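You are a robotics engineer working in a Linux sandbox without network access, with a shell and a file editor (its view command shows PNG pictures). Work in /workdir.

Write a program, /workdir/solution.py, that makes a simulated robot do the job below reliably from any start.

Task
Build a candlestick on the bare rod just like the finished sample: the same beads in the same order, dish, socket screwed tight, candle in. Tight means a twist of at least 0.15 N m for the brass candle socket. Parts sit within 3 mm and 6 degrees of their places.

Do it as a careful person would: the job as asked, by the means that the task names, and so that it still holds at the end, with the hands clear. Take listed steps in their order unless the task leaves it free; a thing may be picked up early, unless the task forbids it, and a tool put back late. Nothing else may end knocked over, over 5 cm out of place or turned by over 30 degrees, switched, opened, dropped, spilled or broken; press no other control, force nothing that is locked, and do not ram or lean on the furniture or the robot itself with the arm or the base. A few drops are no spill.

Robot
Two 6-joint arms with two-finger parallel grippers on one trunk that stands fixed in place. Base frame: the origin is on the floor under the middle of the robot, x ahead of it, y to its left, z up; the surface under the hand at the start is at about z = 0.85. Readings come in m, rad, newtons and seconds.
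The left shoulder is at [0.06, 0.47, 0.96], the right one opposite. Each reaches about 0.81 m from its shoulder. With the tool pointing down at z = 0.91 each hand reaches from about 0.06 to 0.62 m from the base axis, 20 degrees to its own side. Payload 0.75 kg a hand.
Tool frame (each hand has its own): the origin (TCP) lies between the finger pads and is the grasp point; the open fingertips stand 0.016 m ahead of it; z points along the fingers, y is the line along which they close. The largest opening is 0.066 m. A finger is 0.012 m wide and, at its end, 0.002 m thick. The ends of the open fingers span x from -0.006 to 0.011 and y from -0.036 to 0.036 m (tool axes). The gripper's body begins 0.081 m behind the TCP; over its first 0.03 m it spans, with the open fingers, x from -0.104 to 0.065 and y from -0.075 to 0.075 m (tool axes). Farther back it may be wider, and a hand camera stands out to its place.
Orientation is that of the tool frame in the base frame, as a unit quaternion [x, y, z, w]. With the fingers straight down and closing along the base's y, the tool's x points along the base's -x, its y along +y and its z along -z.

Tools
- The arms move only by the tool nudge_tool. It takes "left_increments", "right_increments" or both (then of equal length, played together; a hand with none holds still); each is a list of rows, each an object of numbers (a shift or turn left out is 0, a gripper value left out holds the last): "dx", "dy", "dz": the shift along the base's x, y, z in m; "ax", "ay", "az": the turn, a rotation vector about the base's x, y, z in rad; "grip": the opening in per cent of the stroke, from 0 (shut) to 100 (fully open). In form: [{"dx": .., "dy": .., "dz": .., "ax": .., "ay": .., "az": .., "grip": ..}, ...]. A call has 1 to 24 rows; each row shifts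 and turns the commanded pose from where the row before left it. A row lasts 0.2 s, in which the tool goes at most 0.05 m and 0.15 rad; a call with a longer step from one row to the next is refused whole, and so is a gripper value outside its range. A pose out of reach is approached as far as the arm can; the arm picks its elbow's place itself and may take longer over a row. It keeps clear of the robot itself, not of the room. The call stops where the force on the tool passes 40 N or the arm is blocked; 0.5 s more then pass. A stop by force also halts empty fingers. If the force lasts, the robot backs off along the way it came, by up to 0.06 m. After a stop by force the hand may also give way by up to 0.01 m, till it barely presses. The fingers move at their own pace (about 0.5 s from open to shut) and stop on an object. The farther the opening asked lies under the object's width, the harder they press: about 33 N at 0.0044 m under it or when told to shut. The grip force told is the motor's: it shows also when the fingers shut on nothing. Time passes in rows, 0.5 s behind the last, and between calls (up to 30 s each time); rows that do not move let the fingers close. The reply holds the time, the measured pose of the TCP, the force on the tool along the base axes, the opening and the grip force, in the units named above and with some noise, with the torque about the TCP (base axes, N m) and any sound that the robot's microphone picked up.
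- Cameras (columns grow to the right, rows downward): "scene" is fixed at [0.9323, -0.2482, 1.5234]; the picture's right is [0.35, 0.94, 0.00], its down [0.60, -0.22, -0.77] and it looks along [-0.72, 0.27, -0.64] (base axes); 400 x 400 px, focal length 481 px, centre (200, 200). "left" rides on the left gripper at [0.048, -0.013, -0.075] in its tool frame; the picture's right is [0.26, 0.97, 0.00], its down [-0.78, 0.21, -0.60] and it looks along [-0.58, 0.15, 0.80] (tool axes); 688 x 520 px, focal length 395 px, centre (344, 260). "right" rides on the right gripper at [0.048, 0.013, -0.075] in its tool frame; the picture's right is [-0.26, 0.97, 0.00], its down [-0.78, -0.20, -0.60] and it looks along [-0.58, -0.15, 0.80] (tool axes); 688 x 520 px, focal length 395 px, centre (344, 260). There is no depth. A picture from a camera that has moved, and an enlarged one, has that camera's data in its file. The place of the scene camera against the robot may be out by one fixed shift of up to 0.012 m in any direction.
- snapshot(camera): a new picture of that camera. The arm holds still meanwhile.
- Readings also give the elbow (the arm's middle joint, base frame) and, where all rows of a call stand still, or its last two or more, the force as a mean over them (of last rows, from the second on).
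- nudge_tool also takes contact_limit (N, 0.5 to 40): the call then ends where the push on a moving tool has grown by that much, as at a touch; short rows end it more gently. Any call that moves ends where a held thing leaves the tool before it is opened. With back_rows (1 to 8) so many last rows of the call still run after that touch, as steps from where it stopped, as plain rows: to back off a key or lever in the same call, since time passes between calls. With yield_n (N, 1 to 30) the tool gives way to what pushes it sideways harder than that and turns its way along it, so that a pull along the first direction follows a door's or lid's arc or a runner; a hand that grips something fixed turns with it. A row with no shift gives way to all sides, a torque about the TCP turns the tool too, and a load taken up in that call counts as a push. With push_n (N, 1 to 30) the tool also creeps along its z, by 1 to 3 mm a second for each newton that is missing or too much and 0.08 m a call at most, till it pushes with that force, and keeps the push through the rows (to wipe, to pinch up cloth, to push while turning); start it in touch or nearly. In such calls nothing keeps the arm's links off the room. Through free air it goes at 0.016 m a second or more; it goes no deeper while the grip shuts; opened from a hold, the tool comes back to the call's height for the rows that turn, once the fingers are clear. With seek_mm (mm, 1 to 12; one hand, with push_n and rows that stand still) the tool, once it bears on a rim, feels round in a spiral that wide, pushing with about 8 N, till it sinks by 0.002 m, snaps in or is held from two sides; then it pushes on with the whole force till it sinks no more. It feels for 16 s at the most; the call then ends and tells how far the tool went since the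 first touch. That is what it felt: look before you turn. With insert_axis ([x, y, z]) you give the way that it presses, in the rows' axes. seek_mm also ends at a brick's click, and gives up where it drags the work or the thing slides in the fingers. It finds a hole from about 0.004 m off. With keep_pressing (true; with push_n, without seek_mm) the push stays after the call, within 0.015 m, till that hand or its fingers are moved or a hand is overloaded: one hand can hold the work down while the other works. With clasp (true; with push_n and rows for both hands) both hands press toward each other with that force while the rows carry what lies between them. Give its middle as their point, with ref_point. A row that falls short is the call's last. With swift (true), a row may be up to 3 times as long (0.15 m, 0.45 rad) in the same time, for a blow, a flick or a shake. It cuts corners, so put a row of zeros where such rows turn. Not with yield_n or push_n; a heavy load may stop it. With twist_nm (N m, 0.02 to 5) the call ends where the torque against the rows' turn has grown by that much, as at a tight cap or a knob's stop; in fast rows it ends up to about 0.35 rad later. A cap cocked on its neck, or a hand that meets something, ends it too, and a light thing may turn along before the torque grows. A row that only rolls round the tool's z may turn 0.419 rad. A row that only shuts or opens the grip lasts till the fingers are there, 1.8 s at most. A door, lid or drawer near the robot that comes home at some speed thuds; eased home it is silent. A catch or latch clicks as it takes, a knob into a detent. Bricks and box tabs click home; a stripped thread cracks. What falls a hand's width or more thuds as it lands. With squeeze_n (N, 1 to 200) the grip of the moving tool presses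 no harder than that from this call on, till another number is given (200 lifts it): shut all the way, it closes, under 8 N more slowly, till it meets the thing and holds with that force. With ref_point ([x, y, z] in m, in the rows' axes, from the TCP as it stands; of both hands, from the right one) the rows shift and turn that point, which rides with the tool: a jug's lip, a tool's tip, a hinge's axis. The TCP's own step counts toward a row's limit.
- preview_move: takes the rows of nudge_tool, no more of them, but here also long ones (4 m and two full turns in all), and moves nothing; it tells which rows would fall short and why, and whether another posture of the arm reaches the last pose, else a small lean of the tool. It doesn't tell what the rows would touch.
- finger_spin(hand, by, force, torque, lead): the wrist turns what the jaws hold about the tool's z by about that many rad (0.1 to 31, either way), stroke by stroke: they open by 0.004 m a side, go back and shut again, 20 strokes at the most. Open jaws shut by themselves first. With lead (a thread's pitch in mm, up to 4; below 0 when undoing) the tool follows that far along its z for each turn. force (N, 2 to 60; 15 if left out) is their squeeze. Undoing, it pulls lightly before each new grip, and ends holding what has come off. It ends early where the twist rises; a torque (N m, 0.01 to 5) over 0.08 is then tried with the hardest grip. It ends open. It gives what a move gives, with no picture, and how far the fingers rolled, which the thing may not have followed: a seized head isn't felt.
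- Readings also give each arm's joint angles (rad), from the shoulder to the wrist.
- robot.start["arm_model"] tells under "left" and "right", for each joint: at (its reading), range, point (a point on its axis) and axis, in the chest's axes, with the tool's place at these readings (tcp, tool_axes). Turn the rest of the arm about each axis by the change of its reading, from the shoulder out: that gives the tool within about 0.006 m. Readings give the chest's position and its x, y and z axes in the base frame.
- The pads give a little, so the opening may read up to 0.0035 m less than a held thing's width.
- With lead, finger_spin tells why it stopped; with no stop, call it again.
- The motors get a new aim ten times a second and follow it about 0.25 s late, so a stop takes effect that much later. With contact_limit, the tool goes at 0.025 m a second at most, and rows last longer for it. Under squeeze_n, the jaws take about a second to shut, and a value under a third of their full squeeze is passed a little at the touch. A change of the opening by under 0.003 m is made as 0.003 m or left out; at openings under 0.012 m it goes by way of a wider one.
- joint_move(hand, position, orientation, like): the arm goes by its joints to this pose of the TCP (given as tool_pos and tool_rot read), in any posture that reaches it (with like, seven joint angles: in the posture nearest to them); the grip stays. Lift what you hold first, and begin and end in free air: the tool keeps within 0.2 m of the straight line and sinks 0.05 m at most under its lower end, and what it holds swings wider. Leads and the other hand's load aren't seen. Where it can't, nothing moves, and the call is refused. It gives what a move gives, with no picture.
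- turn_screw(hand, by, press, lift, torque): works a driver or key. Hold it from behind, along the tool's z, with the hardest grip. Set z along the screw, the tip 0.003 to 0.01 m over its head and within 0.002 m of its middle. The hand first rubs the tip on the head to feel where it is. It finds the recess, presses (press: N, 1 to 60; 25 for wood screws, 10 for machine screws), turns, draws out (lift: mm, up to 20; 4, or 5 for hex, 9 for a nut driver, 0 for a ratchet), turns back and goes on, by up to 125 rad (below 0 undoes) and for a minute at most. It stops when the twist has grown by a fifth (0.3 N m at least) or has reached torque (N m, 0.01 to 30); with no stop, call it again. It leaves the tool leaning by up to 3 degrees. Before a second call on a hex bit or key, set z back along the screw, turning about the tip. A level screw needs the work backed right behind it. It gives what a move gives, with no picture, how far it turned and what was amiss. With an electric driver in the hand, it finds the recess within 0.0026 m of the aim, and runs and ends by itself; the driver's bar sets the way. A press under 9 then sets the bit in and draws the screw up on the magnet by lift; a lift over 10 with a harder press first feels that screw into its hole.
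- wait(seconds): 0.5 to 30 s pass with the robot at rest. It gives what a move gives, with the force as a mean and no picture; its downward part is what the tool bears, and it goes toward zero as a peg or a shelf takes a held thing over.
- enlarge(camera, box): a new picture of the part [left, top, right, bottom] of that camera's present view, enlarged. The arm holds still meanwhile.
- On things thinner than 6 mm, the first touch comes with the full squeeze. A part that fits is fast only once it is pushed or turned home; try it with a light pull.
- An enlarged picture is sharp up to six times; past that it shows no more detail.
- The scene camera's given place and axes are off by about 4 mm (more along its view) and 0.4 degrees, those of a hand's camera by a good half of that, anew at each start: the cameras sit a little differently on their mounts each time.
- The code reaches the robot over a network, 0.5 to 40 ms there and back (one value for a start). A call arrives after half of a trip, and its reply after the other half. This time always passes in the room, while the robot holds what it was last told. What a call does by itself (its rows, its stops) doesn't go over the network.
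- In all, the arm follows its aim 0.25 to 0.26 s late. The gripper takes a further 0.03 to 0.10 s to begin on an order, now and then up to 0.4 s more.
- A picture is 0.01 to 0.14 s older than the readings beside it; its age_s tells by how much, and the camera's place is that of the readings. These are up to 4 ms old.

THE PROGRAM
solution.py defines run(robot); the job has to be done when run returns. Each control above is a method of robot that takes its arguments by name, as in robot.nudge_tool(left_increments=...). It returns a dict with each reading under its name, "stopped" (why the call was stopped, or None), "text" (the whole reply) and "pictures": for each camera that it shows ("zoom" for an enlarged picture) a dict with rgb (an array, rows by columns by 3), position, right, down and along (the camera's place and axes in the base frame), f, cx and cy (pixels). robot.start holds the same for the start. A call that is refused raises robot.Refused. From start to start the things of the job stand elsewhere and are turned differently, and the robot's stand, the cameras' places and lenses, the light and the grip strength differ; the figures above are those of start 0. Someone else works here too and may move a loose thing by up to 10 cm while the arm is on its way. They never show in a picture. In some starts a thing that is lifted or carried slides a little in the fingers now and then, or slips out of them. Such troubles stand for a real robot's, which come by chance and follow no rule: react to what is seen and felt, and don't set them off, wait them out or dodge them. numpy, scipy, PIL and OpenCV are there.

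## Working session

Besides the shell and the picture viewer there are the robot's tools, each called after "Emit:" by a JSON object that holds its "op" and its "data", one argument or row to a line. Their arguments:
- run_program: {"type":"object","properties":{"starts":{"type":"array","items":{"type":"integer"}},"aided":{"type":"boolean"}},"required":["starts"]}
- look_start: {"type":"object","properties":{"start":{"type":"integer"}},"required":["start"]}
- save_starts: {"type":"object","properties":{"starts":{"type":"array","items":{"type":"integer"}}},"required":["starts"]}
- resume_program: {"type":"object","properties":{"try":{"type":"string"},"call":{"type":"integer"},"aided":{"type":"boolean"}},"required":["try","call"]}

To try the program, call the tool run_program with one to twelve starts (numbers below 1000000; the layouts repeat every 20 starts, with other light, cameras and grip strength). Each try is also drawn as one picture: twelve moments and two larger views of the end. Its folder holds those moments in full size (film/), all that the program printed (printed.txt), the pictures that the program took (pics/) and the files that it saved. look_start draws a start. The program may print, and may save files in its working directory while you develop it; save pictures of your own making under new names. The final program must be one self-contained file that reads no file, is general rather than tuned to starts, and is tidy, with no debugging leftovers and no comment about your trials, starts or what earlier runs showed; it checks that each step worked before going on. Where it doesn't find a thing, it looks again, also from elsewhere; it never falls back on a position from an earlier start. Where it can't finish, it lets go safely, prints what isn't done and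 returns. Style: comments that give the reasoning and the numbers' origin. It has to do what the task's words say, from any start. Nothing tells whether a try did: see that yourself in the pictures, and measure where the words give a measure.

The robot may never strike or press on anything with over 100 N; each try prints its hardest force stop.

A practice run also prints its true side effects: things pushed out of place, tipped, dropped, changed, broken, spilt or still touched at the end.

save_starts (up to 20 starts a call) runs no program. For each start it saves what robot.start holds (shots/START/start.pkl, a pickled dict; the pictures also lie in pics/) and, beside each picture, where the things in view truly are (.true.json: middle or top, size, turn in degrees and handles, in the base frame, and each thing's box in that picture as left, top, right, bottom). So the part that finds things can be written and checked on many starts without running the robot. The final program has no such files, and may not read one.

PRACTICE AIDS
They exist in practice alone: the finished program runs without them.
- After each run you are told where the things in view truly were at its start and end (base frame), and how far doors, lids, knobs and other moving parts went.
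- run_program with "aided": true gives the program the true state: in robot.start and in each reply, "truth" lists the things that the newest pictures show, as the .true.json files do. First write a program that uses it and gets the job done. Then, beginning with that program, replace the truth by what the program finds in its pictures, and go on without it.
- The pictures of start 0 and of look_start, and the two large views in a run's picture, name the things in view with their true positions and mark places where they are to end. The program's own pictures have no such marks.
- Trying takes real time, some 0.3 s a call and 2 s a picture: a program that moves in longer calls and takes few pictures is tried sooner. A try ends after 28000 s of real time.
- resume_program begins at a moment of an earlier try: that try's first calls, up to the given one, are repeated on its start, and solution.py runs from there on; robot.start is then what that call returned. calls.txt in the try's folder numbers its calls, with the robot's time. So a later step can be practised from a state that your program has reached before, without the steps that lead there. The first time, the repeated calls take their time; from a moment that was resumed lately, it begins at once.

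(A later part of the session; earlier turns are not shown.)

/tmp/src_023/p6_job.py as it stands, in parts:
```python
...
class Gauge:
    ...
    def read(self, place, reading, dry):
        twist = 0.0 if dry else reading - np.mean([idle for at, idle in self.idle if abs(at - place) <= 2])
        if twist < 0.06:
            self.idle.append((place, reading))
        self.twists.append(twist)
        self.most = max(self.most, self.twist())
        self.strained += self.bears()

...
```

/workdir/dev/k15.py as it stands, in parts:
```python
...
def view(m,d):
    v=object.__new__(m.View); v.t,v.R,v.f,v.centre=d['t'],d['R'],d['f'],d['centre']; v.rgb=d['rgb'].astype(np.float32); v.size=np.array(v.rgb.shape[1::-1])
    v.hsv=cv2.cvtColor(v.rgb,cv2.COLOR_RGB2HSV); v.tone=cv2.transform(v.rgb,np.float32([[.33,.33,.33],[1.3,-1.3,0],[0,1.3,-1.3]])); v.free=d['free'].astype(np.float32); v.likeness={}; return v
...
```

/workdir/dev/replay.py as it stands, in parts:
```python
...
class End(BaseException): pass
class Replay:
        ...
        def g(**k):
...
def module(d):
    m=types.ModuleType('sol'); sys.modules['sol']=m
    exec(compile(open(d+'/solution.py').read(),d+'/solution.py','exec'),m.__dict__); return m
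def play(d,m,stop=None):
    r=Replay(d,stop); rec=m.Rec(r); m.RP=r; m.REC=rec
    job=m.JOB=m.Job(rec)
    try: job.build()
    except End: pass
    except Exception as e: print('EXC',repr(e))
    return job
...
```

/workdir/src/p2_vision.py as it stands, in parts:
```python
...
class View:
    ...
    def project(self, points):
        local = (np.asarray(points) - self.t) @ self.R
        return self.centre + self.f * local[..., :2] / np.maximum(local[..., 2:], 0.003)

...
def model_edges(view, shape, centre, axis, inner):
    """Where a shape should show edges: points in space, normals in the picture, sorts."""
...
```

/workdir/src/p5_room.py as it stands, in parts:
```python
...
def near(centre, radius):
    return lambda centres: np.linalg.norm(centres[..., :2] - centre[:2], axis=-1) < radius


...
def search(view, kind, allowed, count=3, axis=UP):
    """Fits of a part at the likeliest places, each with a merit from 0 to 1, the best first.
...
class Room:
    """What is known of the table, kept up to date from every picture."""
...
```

View /workdir/runs/043_start74/film.png

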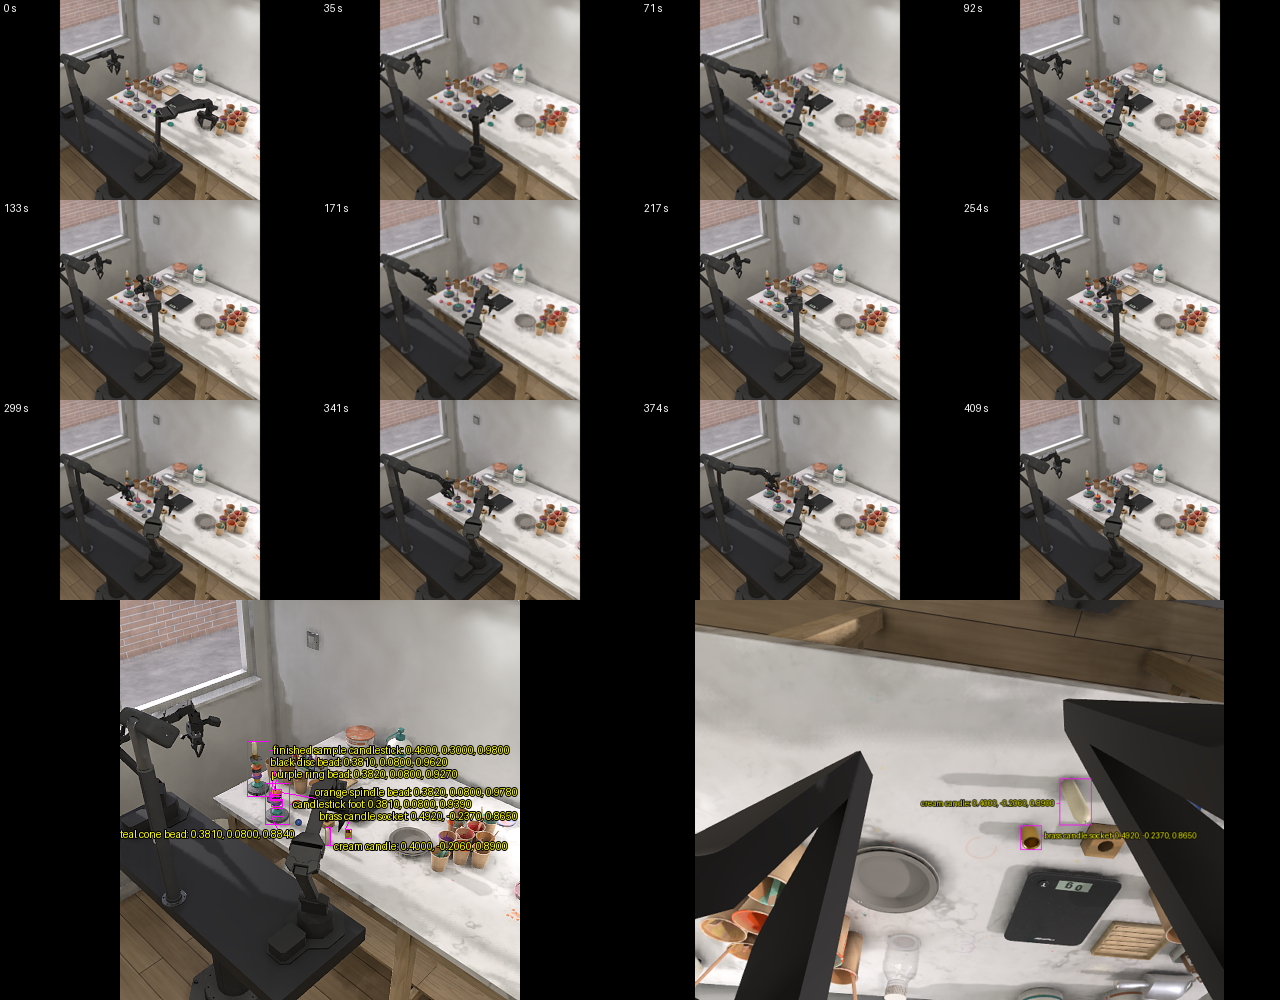

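```bash
cd /workdir; cat > dev/k28.py <<'E'
exec(open('/workdir/dev/replay.py').read().split("if __name__")[0])
import io,contextlib
d='/workdir/runs/043_start74'; m=module(d)
fp=m.Room.find_part
def f(s,view,kind,**k):
    r=fp(s,view,kind,**k)
    if kind in('green','candle') and k.get('fallen'):
        th=s.things.get(kind); print(kind,m.RP.file,r and (th.centre*1e3,th.axis,th.merit),'dist',r and np.linalg.norm(th.centre-view.t),file=sys.stderr)
        if r and kind=='green' and view.camera is not s.scene:
            u=view.project(th.centre).astype(int); im=(np.clip(view.rgb,0,1)*255).astype(np.uint8)[max(u[1]-40,0):u[1]+40,max(u[0]-40,0):u[0]+40,::-1]
            im=cv2.resize(im,None,fx=6,fy=6,interpolation=cv2.INTER_CUBIC)
            fit=m.search(view,kind,m.near(th.centre,.05),1,m.UP)[0]; print(fit.support,fit.hole,file=sys.stderr)
            P,N,S=m.model_edges(view,m.BALL,fit.centre,m.UP,True)
            for p in view.project(P): cv2.circle(im,tuple(((p-[max(u[0]-40,0),max(u[1]-40,0)]+.5)*6).astype(int)),1,(0,0,255),-1)
            cv2.imwrite('/tmp/g.png',im)
    if m.RP.i>120: raise End()
    return r
m.Room.find_part=f
with contextlib.redirect_stdout(io.StringIO()): job=play(d,m)
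E
OMP_NUM_THREADS=1 timeout 570 python3 dev/k28.py; cat src/p4_plan.py
```

```text
# ----------------------------------------------------------------------------------------
# Keeping clear: the room is a list of upright cylinders (x, y, radius, top), the hand a
# cloud of points, the arm's links a row of balls. A pose is (x, y, z, yaw, tilt).
# ----------------------------------------------------------------------------------------

LINK_RADIUS = 0.045
RANDOM = np.random.default_rng(0)       # for trial ways, so that a second search tries new ones


def hand_points(width):
    """Points over the gripper's surface, some 12 mm apart (tool frame), by its described sizes."""
    points = [grid(np.linspace(-0.036, 0.036, 6), np.linspace(-0.075, 0.075, 11), (-0.081, -0.11)),     # rail
              grid((-0.104, -0.084, -0.064), (-0.025, 0, 0.025), (-0.081, -0.11, -0.14)),               # block
              grid((0.042, 0.065), (-0.025, 0, 0.025), (-0.068, -0.095))]                               # camera
    for body in finger_bodies(width)[::2]:
        for s in (0, 0.15, 0.3, 0.5, 0.75, 1, 1.25):
            corners = body[:4] + s * (body[4:] - body[:4])
            points += [corners, (corners[:2] + corners[2:]) / 2]
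    for body in finger_bodies(width)[1::2]:
        points.append(body[4:])
    return np.vstack(points)


def cloud_of(arm, width=None):
    """The hand's points with those of its load."""
    points = hand_points(arm.width if width is None else width)
    return points if arm.load is None else np.vstack([points, arm.load.points()])


def gap_to(points, cylinders):
    """Distance from each set of points (n x m x 3) to the nearest cylinder."""
    if not len(cylinders):
        return np.full(len(points), 1.0)
    x, y, radius, top = np.array(cylinders, np.float32).T
    points = points.astype(np.float32)[..., None]
    beside = np.hypot(points[..., 0, :] - x, points[..., 1, :] - y) - radius
    above = points[..., 2, :] - top
    gap = np.hypot(np.maximum(beside, 0), np.maximum(above, 0)) + np.minimum(np.maximum(beside, above), 0)
    return gap.min(axis=(1, 2))


def reach_margin(arm, poses):
    """How much reach each pose leaves (m; below 0 there is none), a joint's last 0.1 rad as 0.01 m."""
    poses = np.atleast_2d(poses)
    q, stretch = arm.joints_for(poses[:, :3], tool_axes(poses[:, 3], poses[:, 4]))
    room = np.minimum(q - arm.limits[:, 0], arm.limits[:, 1] - q)[:, [0, 1, 3, 4, 5]].min(axis=1)
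    # The wrist must not come near straight, where its two rolls whirl round.
    return np.min([stretch, 0.1 * room + 0.002, 0.1 * (q[:, 4] - 0.3)], axis=0)


def link_balls(arm, q):
    """The middles of the balls that cover forearm and wrist, for each set of joint angles."""
    elbow, wrist, tcp = (point[:, None] for point in arm.chain(q)[:3])
    s = np.linspace(0, 1, 7)[:, None]
    return np.concatenate([elbow + s * (wrist - elbow), wrist + s[1:3] * 1.2 * (tcp - wrist)], axis=1)


def clearance(arm, poses, cloud, cylinders):
    """The least distance from hand, load and arm to the things on the table, for each pose."""
    poses = np.atleast_2d(poses)
    R = tool_axes(poses[:, 3], poses[:, 4])
    return np.minimum(gap_to(poses[:, None, :3] + cloud @ np.swapaxes(R, 1, 2), cylinders),
                      gap_to(link_balls(arm, arm.joints_for(poses[:, :3], R)[0]), cylinders) - LINK_RADIUS)


def skyline(arm):
    """The upper side of an arm with a tilted hand, as cylinders for the other arm to keep clear of."""
    points = hand_points(arm.width)
    return ([(x, y, 0.008, z) for x, y, z in arm.p + points[points[:, 0] < -0.03] @ arm.R.T]
            + [(x, y, LINK_RADIUS, z + LINK_RADIUS) for x, y, z in link_balls(arm, arm.q[None])[0]])


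def between(corners, step):
    """Poses along the legs between corners, the first left out; a radian counts as 0.25 m."""
    poses = []
    for a, b in zip(corners[:-1], corners[1:]):
        n = int(max(np.linalg.norm((b - a)[:3]), 0.25 * np.linalg.norm((b - a)[3:])) / step) + 1
        poses.append(a + np.arange(1, n + 1)[:, None] / n * (b - a))
    return np.vstack(poses)


def find_way(arm, start, goal, cloud, cylinders, floor, least):
    """The corners of a way that rises to `floor`, crosses and comes down with `least` room; or None."""
    ends = np.array([start, goal])
    end_gaps = clearance(arm, ends, cloud, cylinders)
    end_reach = reach_margin(arm, ends).min()

    def room_on(corners):
        poses = between(corners, 0.012)
        if reach_margin(arm, poses).min() < min(0.008, end_reach - 0.002):
            return 0
        # An end may lie near a thing; from there the room only has to grow with the distance.
        away = np.linalg.norm(poses[:, None, :3] - ends[:, :3], axis=2)
        funnel = (end_gaps - 0.002 + 0.2 * np.maximum(away - 0.012, 0)).min(axis=1)
        gaps = clearance(arm, poses, cloud, cylinders)
        return gaps[gaps < funnel].min(initial=1)

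    def length(way):
        return np.linalg.norm(np.diff(way, axis=0) * [1, 1, 1, 0.1, 0.1], axis=1).sum() + 0.02 * len(way)

    def roomiest(ways):
        """The shortest with 25 mm of room, which covers what the arm trails and sags; else the roomiest."""
        best, most = None, least
        for way in sorted(ways, key=length):
            room = room_on(way)
            if room > most:
                best, most = way, room + 0.001
            if room > 0.025:
                break
        return best

    def raised(pose, z, back=0.0):
        return np.r_[pose[:2] + back * unit((arm.shoulder - pose[:3])[:2]), max(z, pose[2]), pose[3:]]

    def way_up(end):
        if end[2] >= floor:
            return [end]
        ways = [[end, raised(end, floor, back)] for back in (0, 0.04, 0.08)]
        for _ in range(150):
            aside = end + RANDOM.normal(size=5) * [0.04, 0.04, 0, 0.2, 0.1] + RANDOM.uniform(0, 0.06) * np.eye(5)[2]
            ways.append([end, aside, raised(aside, floor, RANDOM.choice([0, 0.05]))])
        return roomiest(ways)

    if np.linalg.norm(goal[:3] - start[:3]) < 0.08 and room_on(ends) > 0.025:
        return [start, goal]
    up, down = way_up(start), way_up(goal)
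    if up is None or down is None:
        return None
    a, b = up[-1], down[-1]
    ways = [[a, b]] + [[a, raised(a, z, back), raised(b, z, back), b]
                       for z in floor + np.arange(4) * 0.04 for back in (0, 0.06)]
    for _ in range(200):
        via = raised((a + b) / 2 + RANDOM.normal(size=5) * [0.09, 0.12, 0.06, 0.4, 0.15], floor)
        ways += [[a, via, b], [a, raised(a, via[2], 0.04), via, raised(b, via[2], 0.04), b]]
    over = roomiest(ways)
    return over and up[:-1] + over + down[-2::-1]


def travel(arm, way, step=0.024):
    """Goes along a way by `step` a row, slower into each corner so that the lagging arm doesn't cut it."""
    poses = []
    for a, b in zip(way[:-1], way[1:]):
        leg = between([a, b], step)
        last = leg[-2] if len(leg) > 1 else a
        if np.abs(b - a).max() > 1e-6:
            poses += [leg[:-1], last + np.array([[0.55], [0.87], [1]]) * (b - last)]
    if poses:
        poses = np.vstack(poses)
        arm.through(poses[:, :3], tool_axes(poses[:, 3], poses[:, 4]))

green /workdir/runs/043_start74/pics/096_zoom.png False dist False
green /workdir/runs/043_start74/pics/099_left.png (array([ 405.1, -100.7,  865.5]), array([ 0.9,  0.4, -0.1]), np.float64(1.0)) dist 0.6408451347097662
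1.0 0.0
green /workdir/runs/043_start74/pics/199_zoom.png (array([ 407.8, -103.7,  863. ]), array([0., 0., 1.]), np.float64(0.6545454545454545)) dist 2.328136150092681
```

```bash
cd /workdir && wc -l src/*.py && cat src/p6_job.py
```

```text
    14 src/p0_head.py
   144 src/p1_parts.py
   281 src/p2_vision.py
   389 src/p3_arm.py
   151 src/p4_plan.py
   497 src/p5_room.py
   880 src/p6_job.py
    15 src/p7_run.py
  2371 total


# ----------------------------------------------------------------------------------------
# The job.
# ----------------------------------------------------------------------------------------

# Out of the fixed camera's way, with the fingertips higher than the sample.
PARK = {"left": np.array([0.21, 0.36, 1.14, -0.4, 0]), "right": np.array([0.23, -0.38, 1.14, 0.4, 0])}
FINGER_FRONT = 0.0093           # the fingertips reach this far along the tool's x
# Yaws that are tried, against the arm's own heading: at the candlestick, and among the things on the table.
SWINGS, TURNS = np.arange(-1.35, 1.36, 0.15), np.arange(-3, 3.01, 0.1)
# A grip is named by the hand's tilt when the part is upright. The first suits best; more tilt
# reaches farther. A toppled candle or socket needs the hand nearly level, or has to be turned round first.
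GRIPS = (0.6, 0.45, 0.3, 0.7, 0.8)
TOPPLED_GRIPS = (1.1, 1.25, 1.4, 1.55, 1.9, 2.2, -1.0, -1.3)
STEEP_GRIPS = (0.15, 0, -0.15, -0.3)        # only to get a part out from between tall things
TURNING_GRIPS = (2.4, 2.5, 2.6, 2.7)        # for a part that is upside down: the hand leans back as far as it can
TIGHT = 0.15                    # N m, as the task asks
# The foot turns along at about that twist, so one hand holds it down (N). The other presses only to
# follow the thread, since that uses up its fingers' hold (11 to 18 N); alone it has to press more.
FOOT_PRESS, THREAD_PRESS, LONE_PRESS = 12, 2.5, 4
FOOT_JAWS = 0.05                # two fingertips this far apart keep the foot from spinning about them
BODY = 0.081                    # the gripper's body begins this far behind the TCP

# A way to take a thing off the table; its shape tells where the fingers close on it.
Take = collections.namedtuple("Take", "merit pose arm grip shape")


def hold_offset(shape, tilt):
    """Where the TCP lies from an upright part's middle: ahead and up.

    The fingers meet a round part on an upright line, and cover most of it when their lowest
    corner lies on that line. They keep 1.8 mm over the table.
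    """
    x = FINGER_FRONT * np.clip(tilt / 0.5, 0, 1)
    lowest = TIP * np.cos(tilt) + FINGER_FRONT * np.maximum(np.sin(tilt), 0)
    return x * np.cos(tilt) - TIP * np.sin(tilt), lowest + max(0.0018, shape.grip - 0.007) - shape.height / 2


def holding(shape, centre, yaw, tilt):
    """The poses in which the hand holds an upright part whose middle is at `centre`."""
    yaw, tilt = np.broadcast_arrays(yaw, tilt)
    ahead, up = hold_offset(shape, tilt)
    x, y = ahead * np.cos(yaw) - shape.aside * np.sin(yaw), ahead * np.sin(yaw) + shape.aside * np.cos(yaw)
    return np.stack([centre[0] + x, centre[1] + y, centre[2] + up, yaw, tilt], -1)


def grasps(arm, thing, grip, shape):
    """The poses in which an arm could take a thing off the table with this grip."""
    if thing.upright():
        return holding(shape, thing.centre, arm.heading(thing.centre) + TURNS, grip)
    if thing.axis is DOWN:
        mirrored = thing.centre + (shape.height - 2 * shape.grip) * UP      # the same place on the part is taken
        return holding(shape, mirrored, arm.heading(thing.centre) + TURNS, grip - np.pi)
    poses = []
    for axis, sense in itertools.product([thing.axis, -thing.axis][:1 + shape.reversible], (1, -1)):
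        lean = angle(axis, UP)
        if thing.kind in BEADS and lean < 1.7:      # set down within 0.45 rad of upright, a bead rights itself
            lean = min(lean, 1.25)
        yaw, tilt = arm.facing(thing.centre, np.arctan2(sense * axis[1], sense * axis[0])), grip - sense * lean
        middle = thing.centre + (shape.grip - shape.height / 2) * axis
        poses.append(np.r_[middle - tool_axes(yaw, tilt) @ [0.004, 0, TIP - 0.007], yaw, tilt])    # 7 mm past its axis
    return np.array(poses)


def moved(poses, back=0.0, up=0.0, away=0.0):
    """Poses drawn back along the fingers, lifted, and drawn away on the level."""
    poses = np.array(poses, float)
    yaw, tilt = poses[..., 3], poses[..., 4]
    level = away + back * np.sin(tilt)
    poses[..., :3] += np.stack([-level * np.cos(yaw), -level * np.sin(yaw), up + back * np.cos(tilt)], -1)
    return poses


def over_table(poses):
    """How far the gripper's body stays over the table: its camera on one side, its block on the other."""
    corners = np.array([[0.065, 0, -0.068], [-0.104, 0, -BODY]])
    return poses[:, 2] + np.min(tool_axes(poses[:, 3], poses[:, 4])[:, 2] @ corners.T, axis=1) - TABLE


def place_and_axes(pose):
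    return pose[:3], tool_axes(pose[3], pose[4])


def hover_gap(shape, tilt):
    """The gap under a held part at which both cameras see the rod's tip 8 mm clear of it."""
    ahead, up = hold_offset(shape, tilt)
    x, _, z = CAMERA_PLACE["left"]
    behind, above = x * np.cos(tilt) - z * np.sin(tilt) - ahead, up - x * np.sin(tilt) - z * np.cos(tilt)
    r, height = shape.profile.T
    hidden = np.max((above - height) * behind / (behind - r)) - above - shape.height / 2
    hidden_from_afar = np.max(0.85 * r - height) - shape.height / 2     # as seen from 40 degrees above
    return 0.008 + max(hidden, hidden_from_afar)


def at_socket(centre, yaw, tilt):
    """The poses for screwing: no table is in the way, so tilted fingers can reach up to 5 mm deeper."""
    return moved(holding(SHAPES["socket"], centre, yaw, tilt), away=-0.001 - 0.004 * min(tilt / 0.6, 1))


def on_foot(centre, yaws):
    """The poses in which the fingertips rest on the foot, midway between its rim and the lowest bead.

    At a tilt of 0.95 the gripper's body passes the dish, and its camera the table, by over 15 mm.
    """
    tilts = np.full(len(yaws), 0.95)
    tips = np.c_[centre[0] - 0.035 * np.cos(yaws), centre[1] - 0.035 * np.sin(yaws), 0 * yaws + TABLE + 0.019]
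    return np.c_[tips - tool_axes(yaws, tilts) @ [FINGER_FRONT, 0, TIP], yaws, tilts]


def best_of(takes, at_goal):
    """The take that does best at both ends of the way, or None; `at_goal` gives its merit at the far one."""
    takes = [take._replace(merit=take.merit + at_goal(take.arm, take.grip, take.shape)) for take in takes]
    return max((take for take in takes if take.merit > -np.inf), key=lambda take: take.merit, default=None)


def name_of(kind):
    return kind + " bead" if kind in BEADS else kind


def jaw_width(shape):
    """The opening in which a part has 10 mm on each side, as far as the hand opens."""
    return min(OPEN, shape.width + 0.02)


def holds(arm, shape):
    """Whether the opening suits the part; it may read 3.5 mm less than the part's width."""
    return -0.005 < arm.width - shape.width < 0.002


class Gauge:
    """Tells from the wrist's readings how hard the socket resists.

    They hold the joints' friction, which is the same at the same place of each stroke.
    """

    NOISE = 0.028               # N m, the scatter of readings while nothing resists
    BEARING, PROOF = 0.02, TIGHT + 0.01     # the friction itself is known to about 0.01 N m

    def __init__(self):
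        self.readings = []      # of the present stroke: the angle in it, and the reading
        self.idle = []          # the same, from strokes in which nothing resisted

    def twist(self):
        """The twist that is sure: the best mean of a run of readings, less three times its noise."""
        if not self.idle:
            return 0
        twists = [reading - np.mean([idle for at, idle in self.idle if abs(at - place) < 0.5])
                  for place, reading in self.readings]
        self.twists = twists  #DEV
        return max(np.mean(twists[i:j]) - 3 * self.NOISE / np.sqrt(j - i)
                   for i, j in itertools.combinations(range(len(twists) + 1), 2))


class Job:
    def __init__(self, robot):
        self.robot, self.room = robot, Room(robot)
        self.arms = self.room.arms
        self.parked = []
        self.to_do = ["beads", "dish", "socket", "candle"]
        self.failures = 0       # how often a held part has failed to go on
        self.twist = None       # the least that the socket has been tightened with

    # --- getting about

    def move(self, arm, goal):
        """Goes over the rod if possible, since the candlestick may be moved while the hand is on its way.

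        At 0.12 m/s the arm strays by up to 8 mm; a narrower way is taken slowly, and only if there is no other.
        """
        below = TIP + 0.01 if arm.load is None else 0.008 + np.max(-(arm.load.points() @ arm.R.T)[:, 2])
        for least, floor in itertools.product((0.008, 0.003), (ROD_TOP + below, TABLE + 0.09)):
            way = find_way(arm, arm.pose(), goal, cloud_of(arm), self.room.obstacles(), floor, least)
            if way is not None:
                self.parked = [other for other in self.parked if other is not arm]
                return travel(arm, way, step=3 * least)
            log("   no way over", floor, least)  #DEV
        raise Setback("there is no free way")

    def go(self, arm, goal):
        if arm.other is not self.room.steadier:
            self.park(arm.other)
        self.move(arm, goal)

    def park(self, arm):
        if arm not in self.parked:
            self.move(arm, PARK[arm.name])
            self.parked.append(arm)

    def clear_view(self):
        """Nothing is known yet, so the hands rise over everything before they draw back."""
        for arm in self.arms:
            here = arm.pose()
            travel(arm, [here, np.r_[here[:2], 1.15, here[3:]], PARK[arm.name]])
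        self.parked = list(self.arms)

    def free_poses(self, arm, z, swing, tilt):
        """Poses at a height with room all round; `swing` is the hand's yaw against the arm's."""
        places = grid(np.arange(0.16, 0.5, 0.02), np.arange(-0.44, 0.45, 0.02), [z])
        poses = np.c_[places, arm.heading(places) + swing, np.full(len(places), tilt)]
        poses = poses[reach_margin(arm, poses) > 0.015]
        return poses[clearance(arm, poses, hand_points(OPEN), self.room.obstacles()) > 0.035]

    # --- looking

    def views(self):
        """Views of the table, ever more troublesome: the fixed camera's, then the hands' from above."""
        yield self.room.overview()
        for arm in self.arms:
            self.park(arm)
        yield self.room.overview()
        unseen = grid(np.arange(0.2, 0.65, 0.03), np.arange(-0.55, 0.56, 0.03), [TABLE])
        for arm, swing in itertools.product(self.arms, (0, 0.7, -0.7)):
            poses = self.free_poses(arm, SAMPLE_TOP + 0.035, swing, 0.15)
            if len(poses):
                seen, distance = arm.would_see(poses, unseen)
                best = np.argmax(np.sum(seen / distance, axis=1))
                unseen = unseen[~seen[best] | (distance[best] > 0.4)]
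                self.go(arm, poses[best])
                yield arm.look()

    def find_foot(self, level, other):
        for view in self.views():
            foot = self.room.find_foot(view, level, other)
            if foot:
                return foot
        raise GiveUp("a candlestick can't be found")

    def survey(self):
        self.room.sample = self.find_foot(STACK_TOP, None)
        self.room.foot = self.find_foot(FOOT_TOP, self.room.sample)
        self.room.survey()

    def locate(self, kind, loose=False):
        """Finds where a part has got to: True on the candlestick (unless it is known to be `loose`), else False."""
        if not loose and any(self.room.shows_seated(arm.look(), kind) for arm in self.arms if arm not in self.parked):
            return True
        for count, view in enumerate(self.views()):
            if not loose and self.room.shows_seated(view, kind):
                return True
            if count and self.room.find_part(view, kind, fallen=True):      # in the first, a hand may hide it
                return False
        raise GiveUp("the %s can't be found" % name_of(kind))

    def learn_errors(self, arm):
        """Looks at the beads from poses that differ in every joint, to find the arm's errors."""
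        been = []
        for z, swing, tilt in ((1.08, 0, 0), (1.06, -0.7, 0.3), (0.98, -0.5, 0.6), (1.06, 0.1, 0.6),
                               (0.99, 0.7, 0.3), (0.98, 0.3, 0)):
            poses = self.free_poses(arm, z, swing, tilt)
            beads = [thing.centre for thing in self.room.things.values() if thing.kind in BEADS]
            seen, distance = arm.would_see(poses, np.array(beads))
            merit = np.sqrt(np.sum(seen * np.minimum(1, 0.2 / distance), axis=1))
            for pose in been:
                merit -= 0.5 * np.exp(-np.sum((poses - pose)[:, :2] ** 2, axis=1) / 0.1 ** 2)
            been.append(poses[np.argmax(merit)])
            self.go(arm, been[-1])
            view = arm.look()
            self.room.observe(view, BEADS)
            self.room.find_cups(view)
            log("cal", arm.name, been[-1] * 1e3, "miss", np.median(MISS.get(arm.name, 0)).round(2), arm.errors[:6] * 1e3)  #DEV
        arm.calibrated = self.room.scene.calibrated = True

    def read_order(self, foot):
        """The beads on a candlestick, read from the side by the nearer hand."""
        points = np.array([np.r_[foot.centre[:2], z] for z in np.linspace(FOOT_TOP, STACK_TOP, 8)])
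        arm = min(self.arms, key=lambda arm: flat(arm.shoulder - foot.centre))
        for swing in (0, 0.4, -0.4):
            poses = np.vstack([self.free_poses(arm, z, swing, 0.65) for z in (0.98, 1.01)])
            seen, distance = arm.would_see(poses, points)
            self.go(arm, poses[np.argmax(seen.sum(axis=1) - 10 * np.abs(distance.mean(axis=1) - 0.22))])
            order = read_beads(arm.look(), foot.centre)
            log("order", order)  #DEV
            if order:
                return order
        raise Setback("the order of the beads can't be read")

    # --- choosing arm and posture

    def best_pose(self, arm, stages, cloud, others, least_reach):
        """Of some moves, each given by its stages, the merit and first pose of that with the most room."""
        reach = np.min([reach_margin(arm, stage) for stage in stages], axis=0)
        gap = np.where(reach > least_reach, 1.0, 0.0)
        for stage in stages:
            left = gap > 0.003      # that much room covers the calibration's error
            if left.any():
                gap[left] = np.minimum(gap[left], clearance(arm, stage[left], cloud, others))
        swing = np.abs(stages[0][:, 3] - arm.heading(stages[0]))
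        # 15 mm of room and 30 mm of spare reach are plenty.
        merit = np.minimum(gap / 0.015, 1) + 0.5 * np.minimum(reach / 0.03, 1) - 0.2 * swing
        merit[gap <= 0.003] = -np.inf
        return merit.max(), stages[0][np.argmax(merit)]

    def at_table(self, thing, arm, grip, shape):
        """The merit and the pose with which an arm can take a thing, or set it down."""
        poses = grasps(arm, thing, grip, shape)
< truncated lines 307-613 >
..., 1), (0, -1)):
            touching = self.sight(arm, room.top() + half + gap) + half + about(2, pose[3]) @ np.r_[aside, 0] * 0.0025
            if self.enter(arm, touching, 0.0025 if kind == "socket" else 0.003):
                break
        else:
            raise Setback("it doesn't go on")
        self.check_foot()       # it would have sunk just as well if the candlestick had been taken from under it
        if kind == "socket":
            self.start_thread(arm, touching)
        else:
            self.lower(arm, touching, self.depth_for(kind, grip) - 0.002)
            self.confirm_on(arm, touching, 0.005)
        if kind == "candle":
            arm.sink(0.004)
            arm.press(7)
            log("   candle", (arm.p + arm.R @ arm.load.centre - touching) * 1e3, arm.force)  #DEV
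            arm.press(0)
        self.let_go(arm, away=0.05)

    # --- screwing

    def swing_range(self, arm, centre, tilt, start=0.0):
        """The swings to which the hand can go round the socket, to either side of the swing `start`."""
        ends, cloud = [], hand_points(jaw_width(SHAPES["socket"]))
        for side in (1, -1):
            swings = start + side * np.arange(0, 2.9, 0.1)
            poses = at_socket(centre, arm.heading(centre) + swings, tilt)
            gaps = clearance(arm, poses, cloud, self.room.obstacles(without=self.room.foot))
            free = (reach_margin(arm, poses) > 0.015) & (gaps > 0.015) & (np.abs(swings) < 1.45)
            ends.append(swings[max(np.cumprod(free).sum() - 1, 0)])
        return ends

    def go_round(self, arm, centre, tilt, swing):
        """Takes the open hand round the socket's axis."""
        turned = wrap(arm.heading(centre) + swing - arm.pose()[3])
        poses = at_socket(centre, arm.pose()[3] + np.linspace(0, turned, int(abs(turned) / 0.14) + 2)[1:], tilt)
        arm.through(poses[:, :3], tool_axes(poses[:, 3], poses[:, 4]))

    def stroke(self, arm, centre, angles):
        """The joint angles that turn the hand clockwise by these angles about an upright axis.

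        They are played as they are. Steering by the readings would fight the thread, and
        tip or lift the candlestick. An upright hand only rolls, so that no other joint jolts it.
        """
        R = about(2, -angles)
        plan = np.unwrap(arm.read_joints(centre + R @ (arm.p - centre), R @ arm.R), axis=0)
        return plan if abs(arm.pose()[4]) > 0.07 else np.outer(angles, np.eye(6)[5])

    def start_thread(self, arm, touching):
        """A first part of a turn, so that the socket is caught before it is let go."""
        centre = arm.p + arm.R @ arm.load.centre
        swing = arm.pose()[3] - arm.heading(centre)
        angle = swing - self.swing_range(arm, centre, arm.pose()[4], swing)[1]
        plan = self.stroke(arm, centre, np.arange(0, max(angle, 0.1) + 0.05, 0.1))
        arm.press(THREAD_PRESS)
        arm.follow(plan[1:] - plan[0], 0.003, bound=True)
        self.confirm_on(arm, touching, 0.002)
        arm.press(0)
        self.room.socket_level = SOCKET_LOOSE

    def see_socket(self, arm, guess):
        """Measures where the socket is on the rod, in a narrow search and a wide one."""
        view = arm.look()
        fits = [fit_part(view, "socket", guess, UP, (off, off, off / 2), 0.006, 1.5 * off) for off in (0.003, 0.008)]
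        fit = max(fits, key=lambda fit: fit.support)
        log("  socket sup %.2f seen %.2f" % (fit.support, fit.seen), (fit.centre - guess) * 1e3, fit.centre * 1e3)  #DEV
        if fit.support < 0.55:
            raise Lost("the socket isn't where it was")
        self.room.foot.centre[:2] = fit.centre[:2]
        self.room.socket_level = np.clip(fit.centre[2] - SHAPES["socket"].height / 2, SOCKET_HOME, SOCKET_LOOSE)
        return fit.centre

    def turn_socket(self, arm, centre, angle, step, gauge, enough=np.inf):
        """One stroke, with a reading after each step, till the twist is `enough`; tells whether it came to bear.

        Fingers that slip round the socket soon roll off it, and would drag it along.
        """
        angles = np.linspace(0, angle, 3 * round(angle / step) + 1)     # three rows a step
        plan, width = self.stroke(arm, centre, angles), arm.width
        gauge.readings = []
        row = []  #DEV
        for at in range(3, len(plan), 3):
            arm.follow(plan[at - 2:at + 1] - plan[at - 3], step / 100, bound=True)
            gauge.readings.append((angles[at], arm.twist))
            slipping = arm.width < width - 0.0006       # the reading moves in steps of up to 0.4 mm
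            gauge.twist(); row.append((100 * (gauge.twists[-1] if gauge.idle else arm.twist), arm.force[2]))  #DEV
            if slipping or gauge.twist() > enough:
                break
        log("  twist/Fz", " | ".join(" ".join("%.0f" % x for x in c) for c in zip(*row)), "sure %.3f" % gauge.twist(), "slipping" * bool(slipping))  #DEV
        self.st("  end", arm, centre, arm.pose()[4])  #DEV
        return slipping or gauge.twist() > gauge.BEARING

    def tighten(self, arm, centre, tilt, first, last):
        """Turns stroke by stroke till two of them prove the socket tight; returns its place, and the surest twist."""
        room, shape, gauge = self.room, SHAPES["socket"], Gauge()
        self.go_round(arm, centre, tilt, first)
        home = centre = self.see_socket(arm, centre)
        self.turn_socket(arm, centre, first - last, 0.3, gauge)     # open fingers show the joints' own friction
        twists = []             # of the strokes since it began to bear
        for _ in range(int(50 / (first - last)) + 12):              # six turns are 38 rad; the rest is for slip
            if not twists:
                gauge.idle += gauge.readings
            self.go_round(arm, centre, tilt, first)
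            centre = self.see_socket(arm, centre)
            low = room.socket_level < SOCKET_HOME + 0.0018          # the camera's height is good to about 1 mm
            # The calibration's error, 2 mm at most, drags the work one way at each stroke, so the hand aims back.
            centre = centre + np.clip(0.3 * (home - centre), -0.002, 0.002) * [1, 1, 0]
            arm.settle(*place_and_axes(at_socket(centre, arm.heading(centre) + first, tilt)), near=0.001, height=0.0015)
            arm.grip(0, squeeze_n=200)
            if not holds(arm, shape):
                raise Setback("the fingers missed the socket")
            in_hand = arm.R.T @ (centre - arm.p)
            if not (twists and room.steadier):
                arm.press(THREAD_PRESS if room.steadier else LONE_PRESS)
            if twists:          # short, slow strokes with many readings, and all of the fingers' hold for the twist
                bears = self.turn_socket(arm, centre, min(0.5, first - last), 0.04, gauge, gauge.PROOF)
            else:
                enough = gauge.BEARING if low else np.inf
                bears = self.turn_socket(arm, centre, first - last, 0.3, gauge, enough) and low
            centre = np.r_[(arm.p + arm.R @ in_hand)[:2], centre[2]]
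            if arm.push:
                arm.press(0)
            arm.grip(jaw_width(shape))
            twists = twists + [gauge.twist()] if bears else []
            # It is tight 0.5 rad after it begins to bear. Weak fingers slip, and need four to six grips for
            # that; they go on to ten unless they are dragging the candlestick along.
            grips = 7 if flat(centre - home) > 0.01 else 10
            if sum(twist > gauge.PROOF for twist in twists) == 2 or len(twists) >= grips:
                return centre, max(twists)
        raise Setback("the socket doesn't come to bear")

    def steady(self, arm):
        """Has a hand hold the foot down, if it can get at it."""
        room = self.room
        poses = on_foot(room.foot.centre, arm.heading(room.foot.centre) + SWINGS)
        stages = [moved(poses, back=back) for back in (0, 0.03, 0.06)]
        merit, pose = self.best_pose(arm, stages, hand_points(FOOT_JAWS), room.obstacles(without=room.foot), 0.006)
        log("steady", arm.name, "merit %.2f swing %.2f" % (merit, pose[3] - arm.heading(pose)))  #DEV
        if merit == -np.inf:
            return
        self.go(arm, moved(pose, back=0.06))
        arm.grip(FOOT_JAWS)
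        if room.check() > 0.008:
            raise Setback("things have been moved")
        for back in (0.02, 0):
            self.reach_to(arm, moved(pose, back=back, up=0.005), 0.002)
        arm.sink(arm.p[2] - pose[2] + 0.001)
        log("   touch", (arm.p - pose[:3]) * 1e3, arm.force)  #DEV
        arm.press(FOOT_PRESS)
        log("   pressed", (arm.p - pose[:3]) * 1e3, arm.force); self.st("   ", arm, room.seat("socket"), 0)  #DEV
        if np.linalg.norm(arm.p - pose[:3]) > 0.009:    # beside the foot they would sink by 19 mm
            raise Setback("the fingers missed the foot")
        room.steadier = arm

    def screwing_posture(self, arms):
        """The arm and tilt that give the longest stroke, and its ends. An upright hand turns most truly."""
        postures = [(arm, tilt, self.swing_range(arm, self.room.seat("socket"), tilt))
                    for arm in arms for tilt in np.arange(0, 0.8, 0.15)]
        return max(postures, key=lambda posture: np.ptp(posture[2]) - 1.5 * posture[1])

    def screw(self):
        """One hand holds the foot while the other screws the socket home."""
        room, shape = self.room, SHAPES["socket"]
        arm = self.screwing_posture(self.arms)[0]
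        self.steady(arm.other)
        _, tilt, (first, last) = self.screwing_posture([arm])
        log("screw", arm.name, "tilt %.2f" % tilt, "%.1f %.1f" % (first, last))  #DEV
        if first - last < 0.4:
            raise GiveUp("no hand can turn the socket")
        centre, retreat = room.seat("socket"), {"away": 0.04} if tilt > 0.4 else {"back": 0.04}
        self.go(arm, moved(at_socket(centre, arm.heading(centre), tilt), **retreat))
        arm.grip(jaw_width(shape))
        centre = self.see_socket(arm, centre)
        self.reach_to(arm, at_socket(centre, arm.heading(centre), tilt), 0.002)
        centre, twist = self.tighten(arm, centre, tilt, first, last)
        self.see_socket(arm, centre)
        arm.straight(*place_and_axes(moved(arm.pose(), **retreat)), step=0.01)
        if room.steadier:
            log("   steadier", room.steadier.p * 1e3, room.steadier.force)  #DEV
            self.back_off(room.steadier)
        log("SCREWED %.3f level %.1f" % (twist, (room.socket_level - SOCKET_HOME) * 1e3))  #DEV
        if room.socket_level > SOCKET_HOME + 0.0018:
            raise Setback("the socket doesn't go down")
        # The sure twist lies up to 0.05 N m under the true one, so less than this can't be tight.
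        if twist < TIGHT - 0.05:
            raise Setback("the socket doesn't get tight")
        room.socket_level, self.twist = SOCKET_HOME, twist

    # --- the steps, and what to do when one fails

    def holder(self):
        return next((arm for arm in self.arms if arm.load), None)

    def back_off(self, arm):
        """Gets a hand clear from wherever it has been left."""
        if arm is self.room.steadier:           # the other hand is above it, and goes first
            self.park(arm.other)
            self.room.steadier = None
        arm.rest()
        if arm.push:
            arm.press(0)
        at_rod = flat(arm.p - self.room.foot.centre) < 0.035 if self.room.foot else False
        if arm.load and holds(arm, arm.load.shape):
            lowest = np.min((arm.p + arm.load.points() @ arm.R.T)[:, 2])
            lift = (self.room.top()[2] if at_rod else TABLE + 0.02) + 0.015 - lowest
            if lift > 0:
                arm.straight(arm.p + lift * UP, step=0.005)
            return
        arm.load = None
        arm.grip(min(OPEN, arm.width + 0.02) if arm.width > 0.005 else 0.04)
        if at_rod or arm.p[2] < TABLE + 0.05:
            level = at_rod and (arm.pose()[4] > 0.4 or arm.p[2] < ROD_TOP)
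            arm.straight(*place_and_axes(moved(arm.pose(), **{"away" if level else "back": 0.05})), step=0.01)

    def clear_hands(self):
        for arm in sorted(self.arms, key=lambda arm: arm is self.room.steadier):
            for _ in range(3 * (arm not in self.parked)):
                with contextlib.suppress(Setback):
                    self.back_off(arm)
                    break

    def persist(self, step, *arguments, tries=3):
        """Does a step, and begins it anew after a setback."""
        lost = False
        for _ in range(tries):
            try:
                if lost:
                    self.room.foot = self.find_foot(self.room.level(), self.room.sample)
                return step(*arguments)
            except Setback as setback:
                log("SETBACK", step.__name__, arguments[:1], setback, self.robot.n)  #DEV
                print("Setback: %s." % setback)
                reason, lost = str(setback), isinstance(setback, Lost)
                self.clear_hands()
        raise GiveUp(reason)

    def put_on(self, kind):
        """Brings a part to its place from wherever it is, and sees that it sits there."""
        room = self.room
        room.check()
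        if self.holder():
            self.failures += 1
            if self.failures % 3 == 0:          # a new grip may do better
                self.put_away(self.holder())
        if self.holder() or kind in room.things or not self.locate(kind):
            room.built = [other for other in room.built if other != kind]
            self.mount(self.holder() or self.fetch(kind))
            if not self.locate(kind):
                raise Setback("it has fallen off")
        if kind not in room.built:
            room.built.append(kind)
        if kind == "socket":
            self.screw()
        log("DONE", kind, self.robot.n, self.robot.clock)  #DEV

    def build(self):
        self.persist(self.clear_view)
        self.persist(self.survey)
        for arm in self.arms[::-1]:
            self.persist(self.learn_errors, arm)
        self.persist(self.survey)
        log("cups", *[cup.centre[:2] * 1e3 for cup in self.room.cups])  #DEV
        self.to_do = self.persist(self.read_order, self.room.sample) + self.to_do[1:]
        for kind in self.to_do:                 # a part that isn't known can't be kept clear of
            if kind not in self.room.things:
                self.persist(self.locate, kind, True)
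        while self.to_do:
            self.persist(self.put_on, self.to_do[0], tries=10)
            print("The %s is in place." % name_of(self.to_do.pop(0)))

    def wind_up(self):
        """Puts down what is still held, and takes the hands out of the way."""
        for arm in sorted(self.arms, key=lambda arm: arm.load is None):
            with contextlib.suppress(GiveUp):
                if arm.load:
                    self.persist(self.put_away, arm)
            with contextlib.suppress(GiveUp):
                self.persist(self.park, arm)
```

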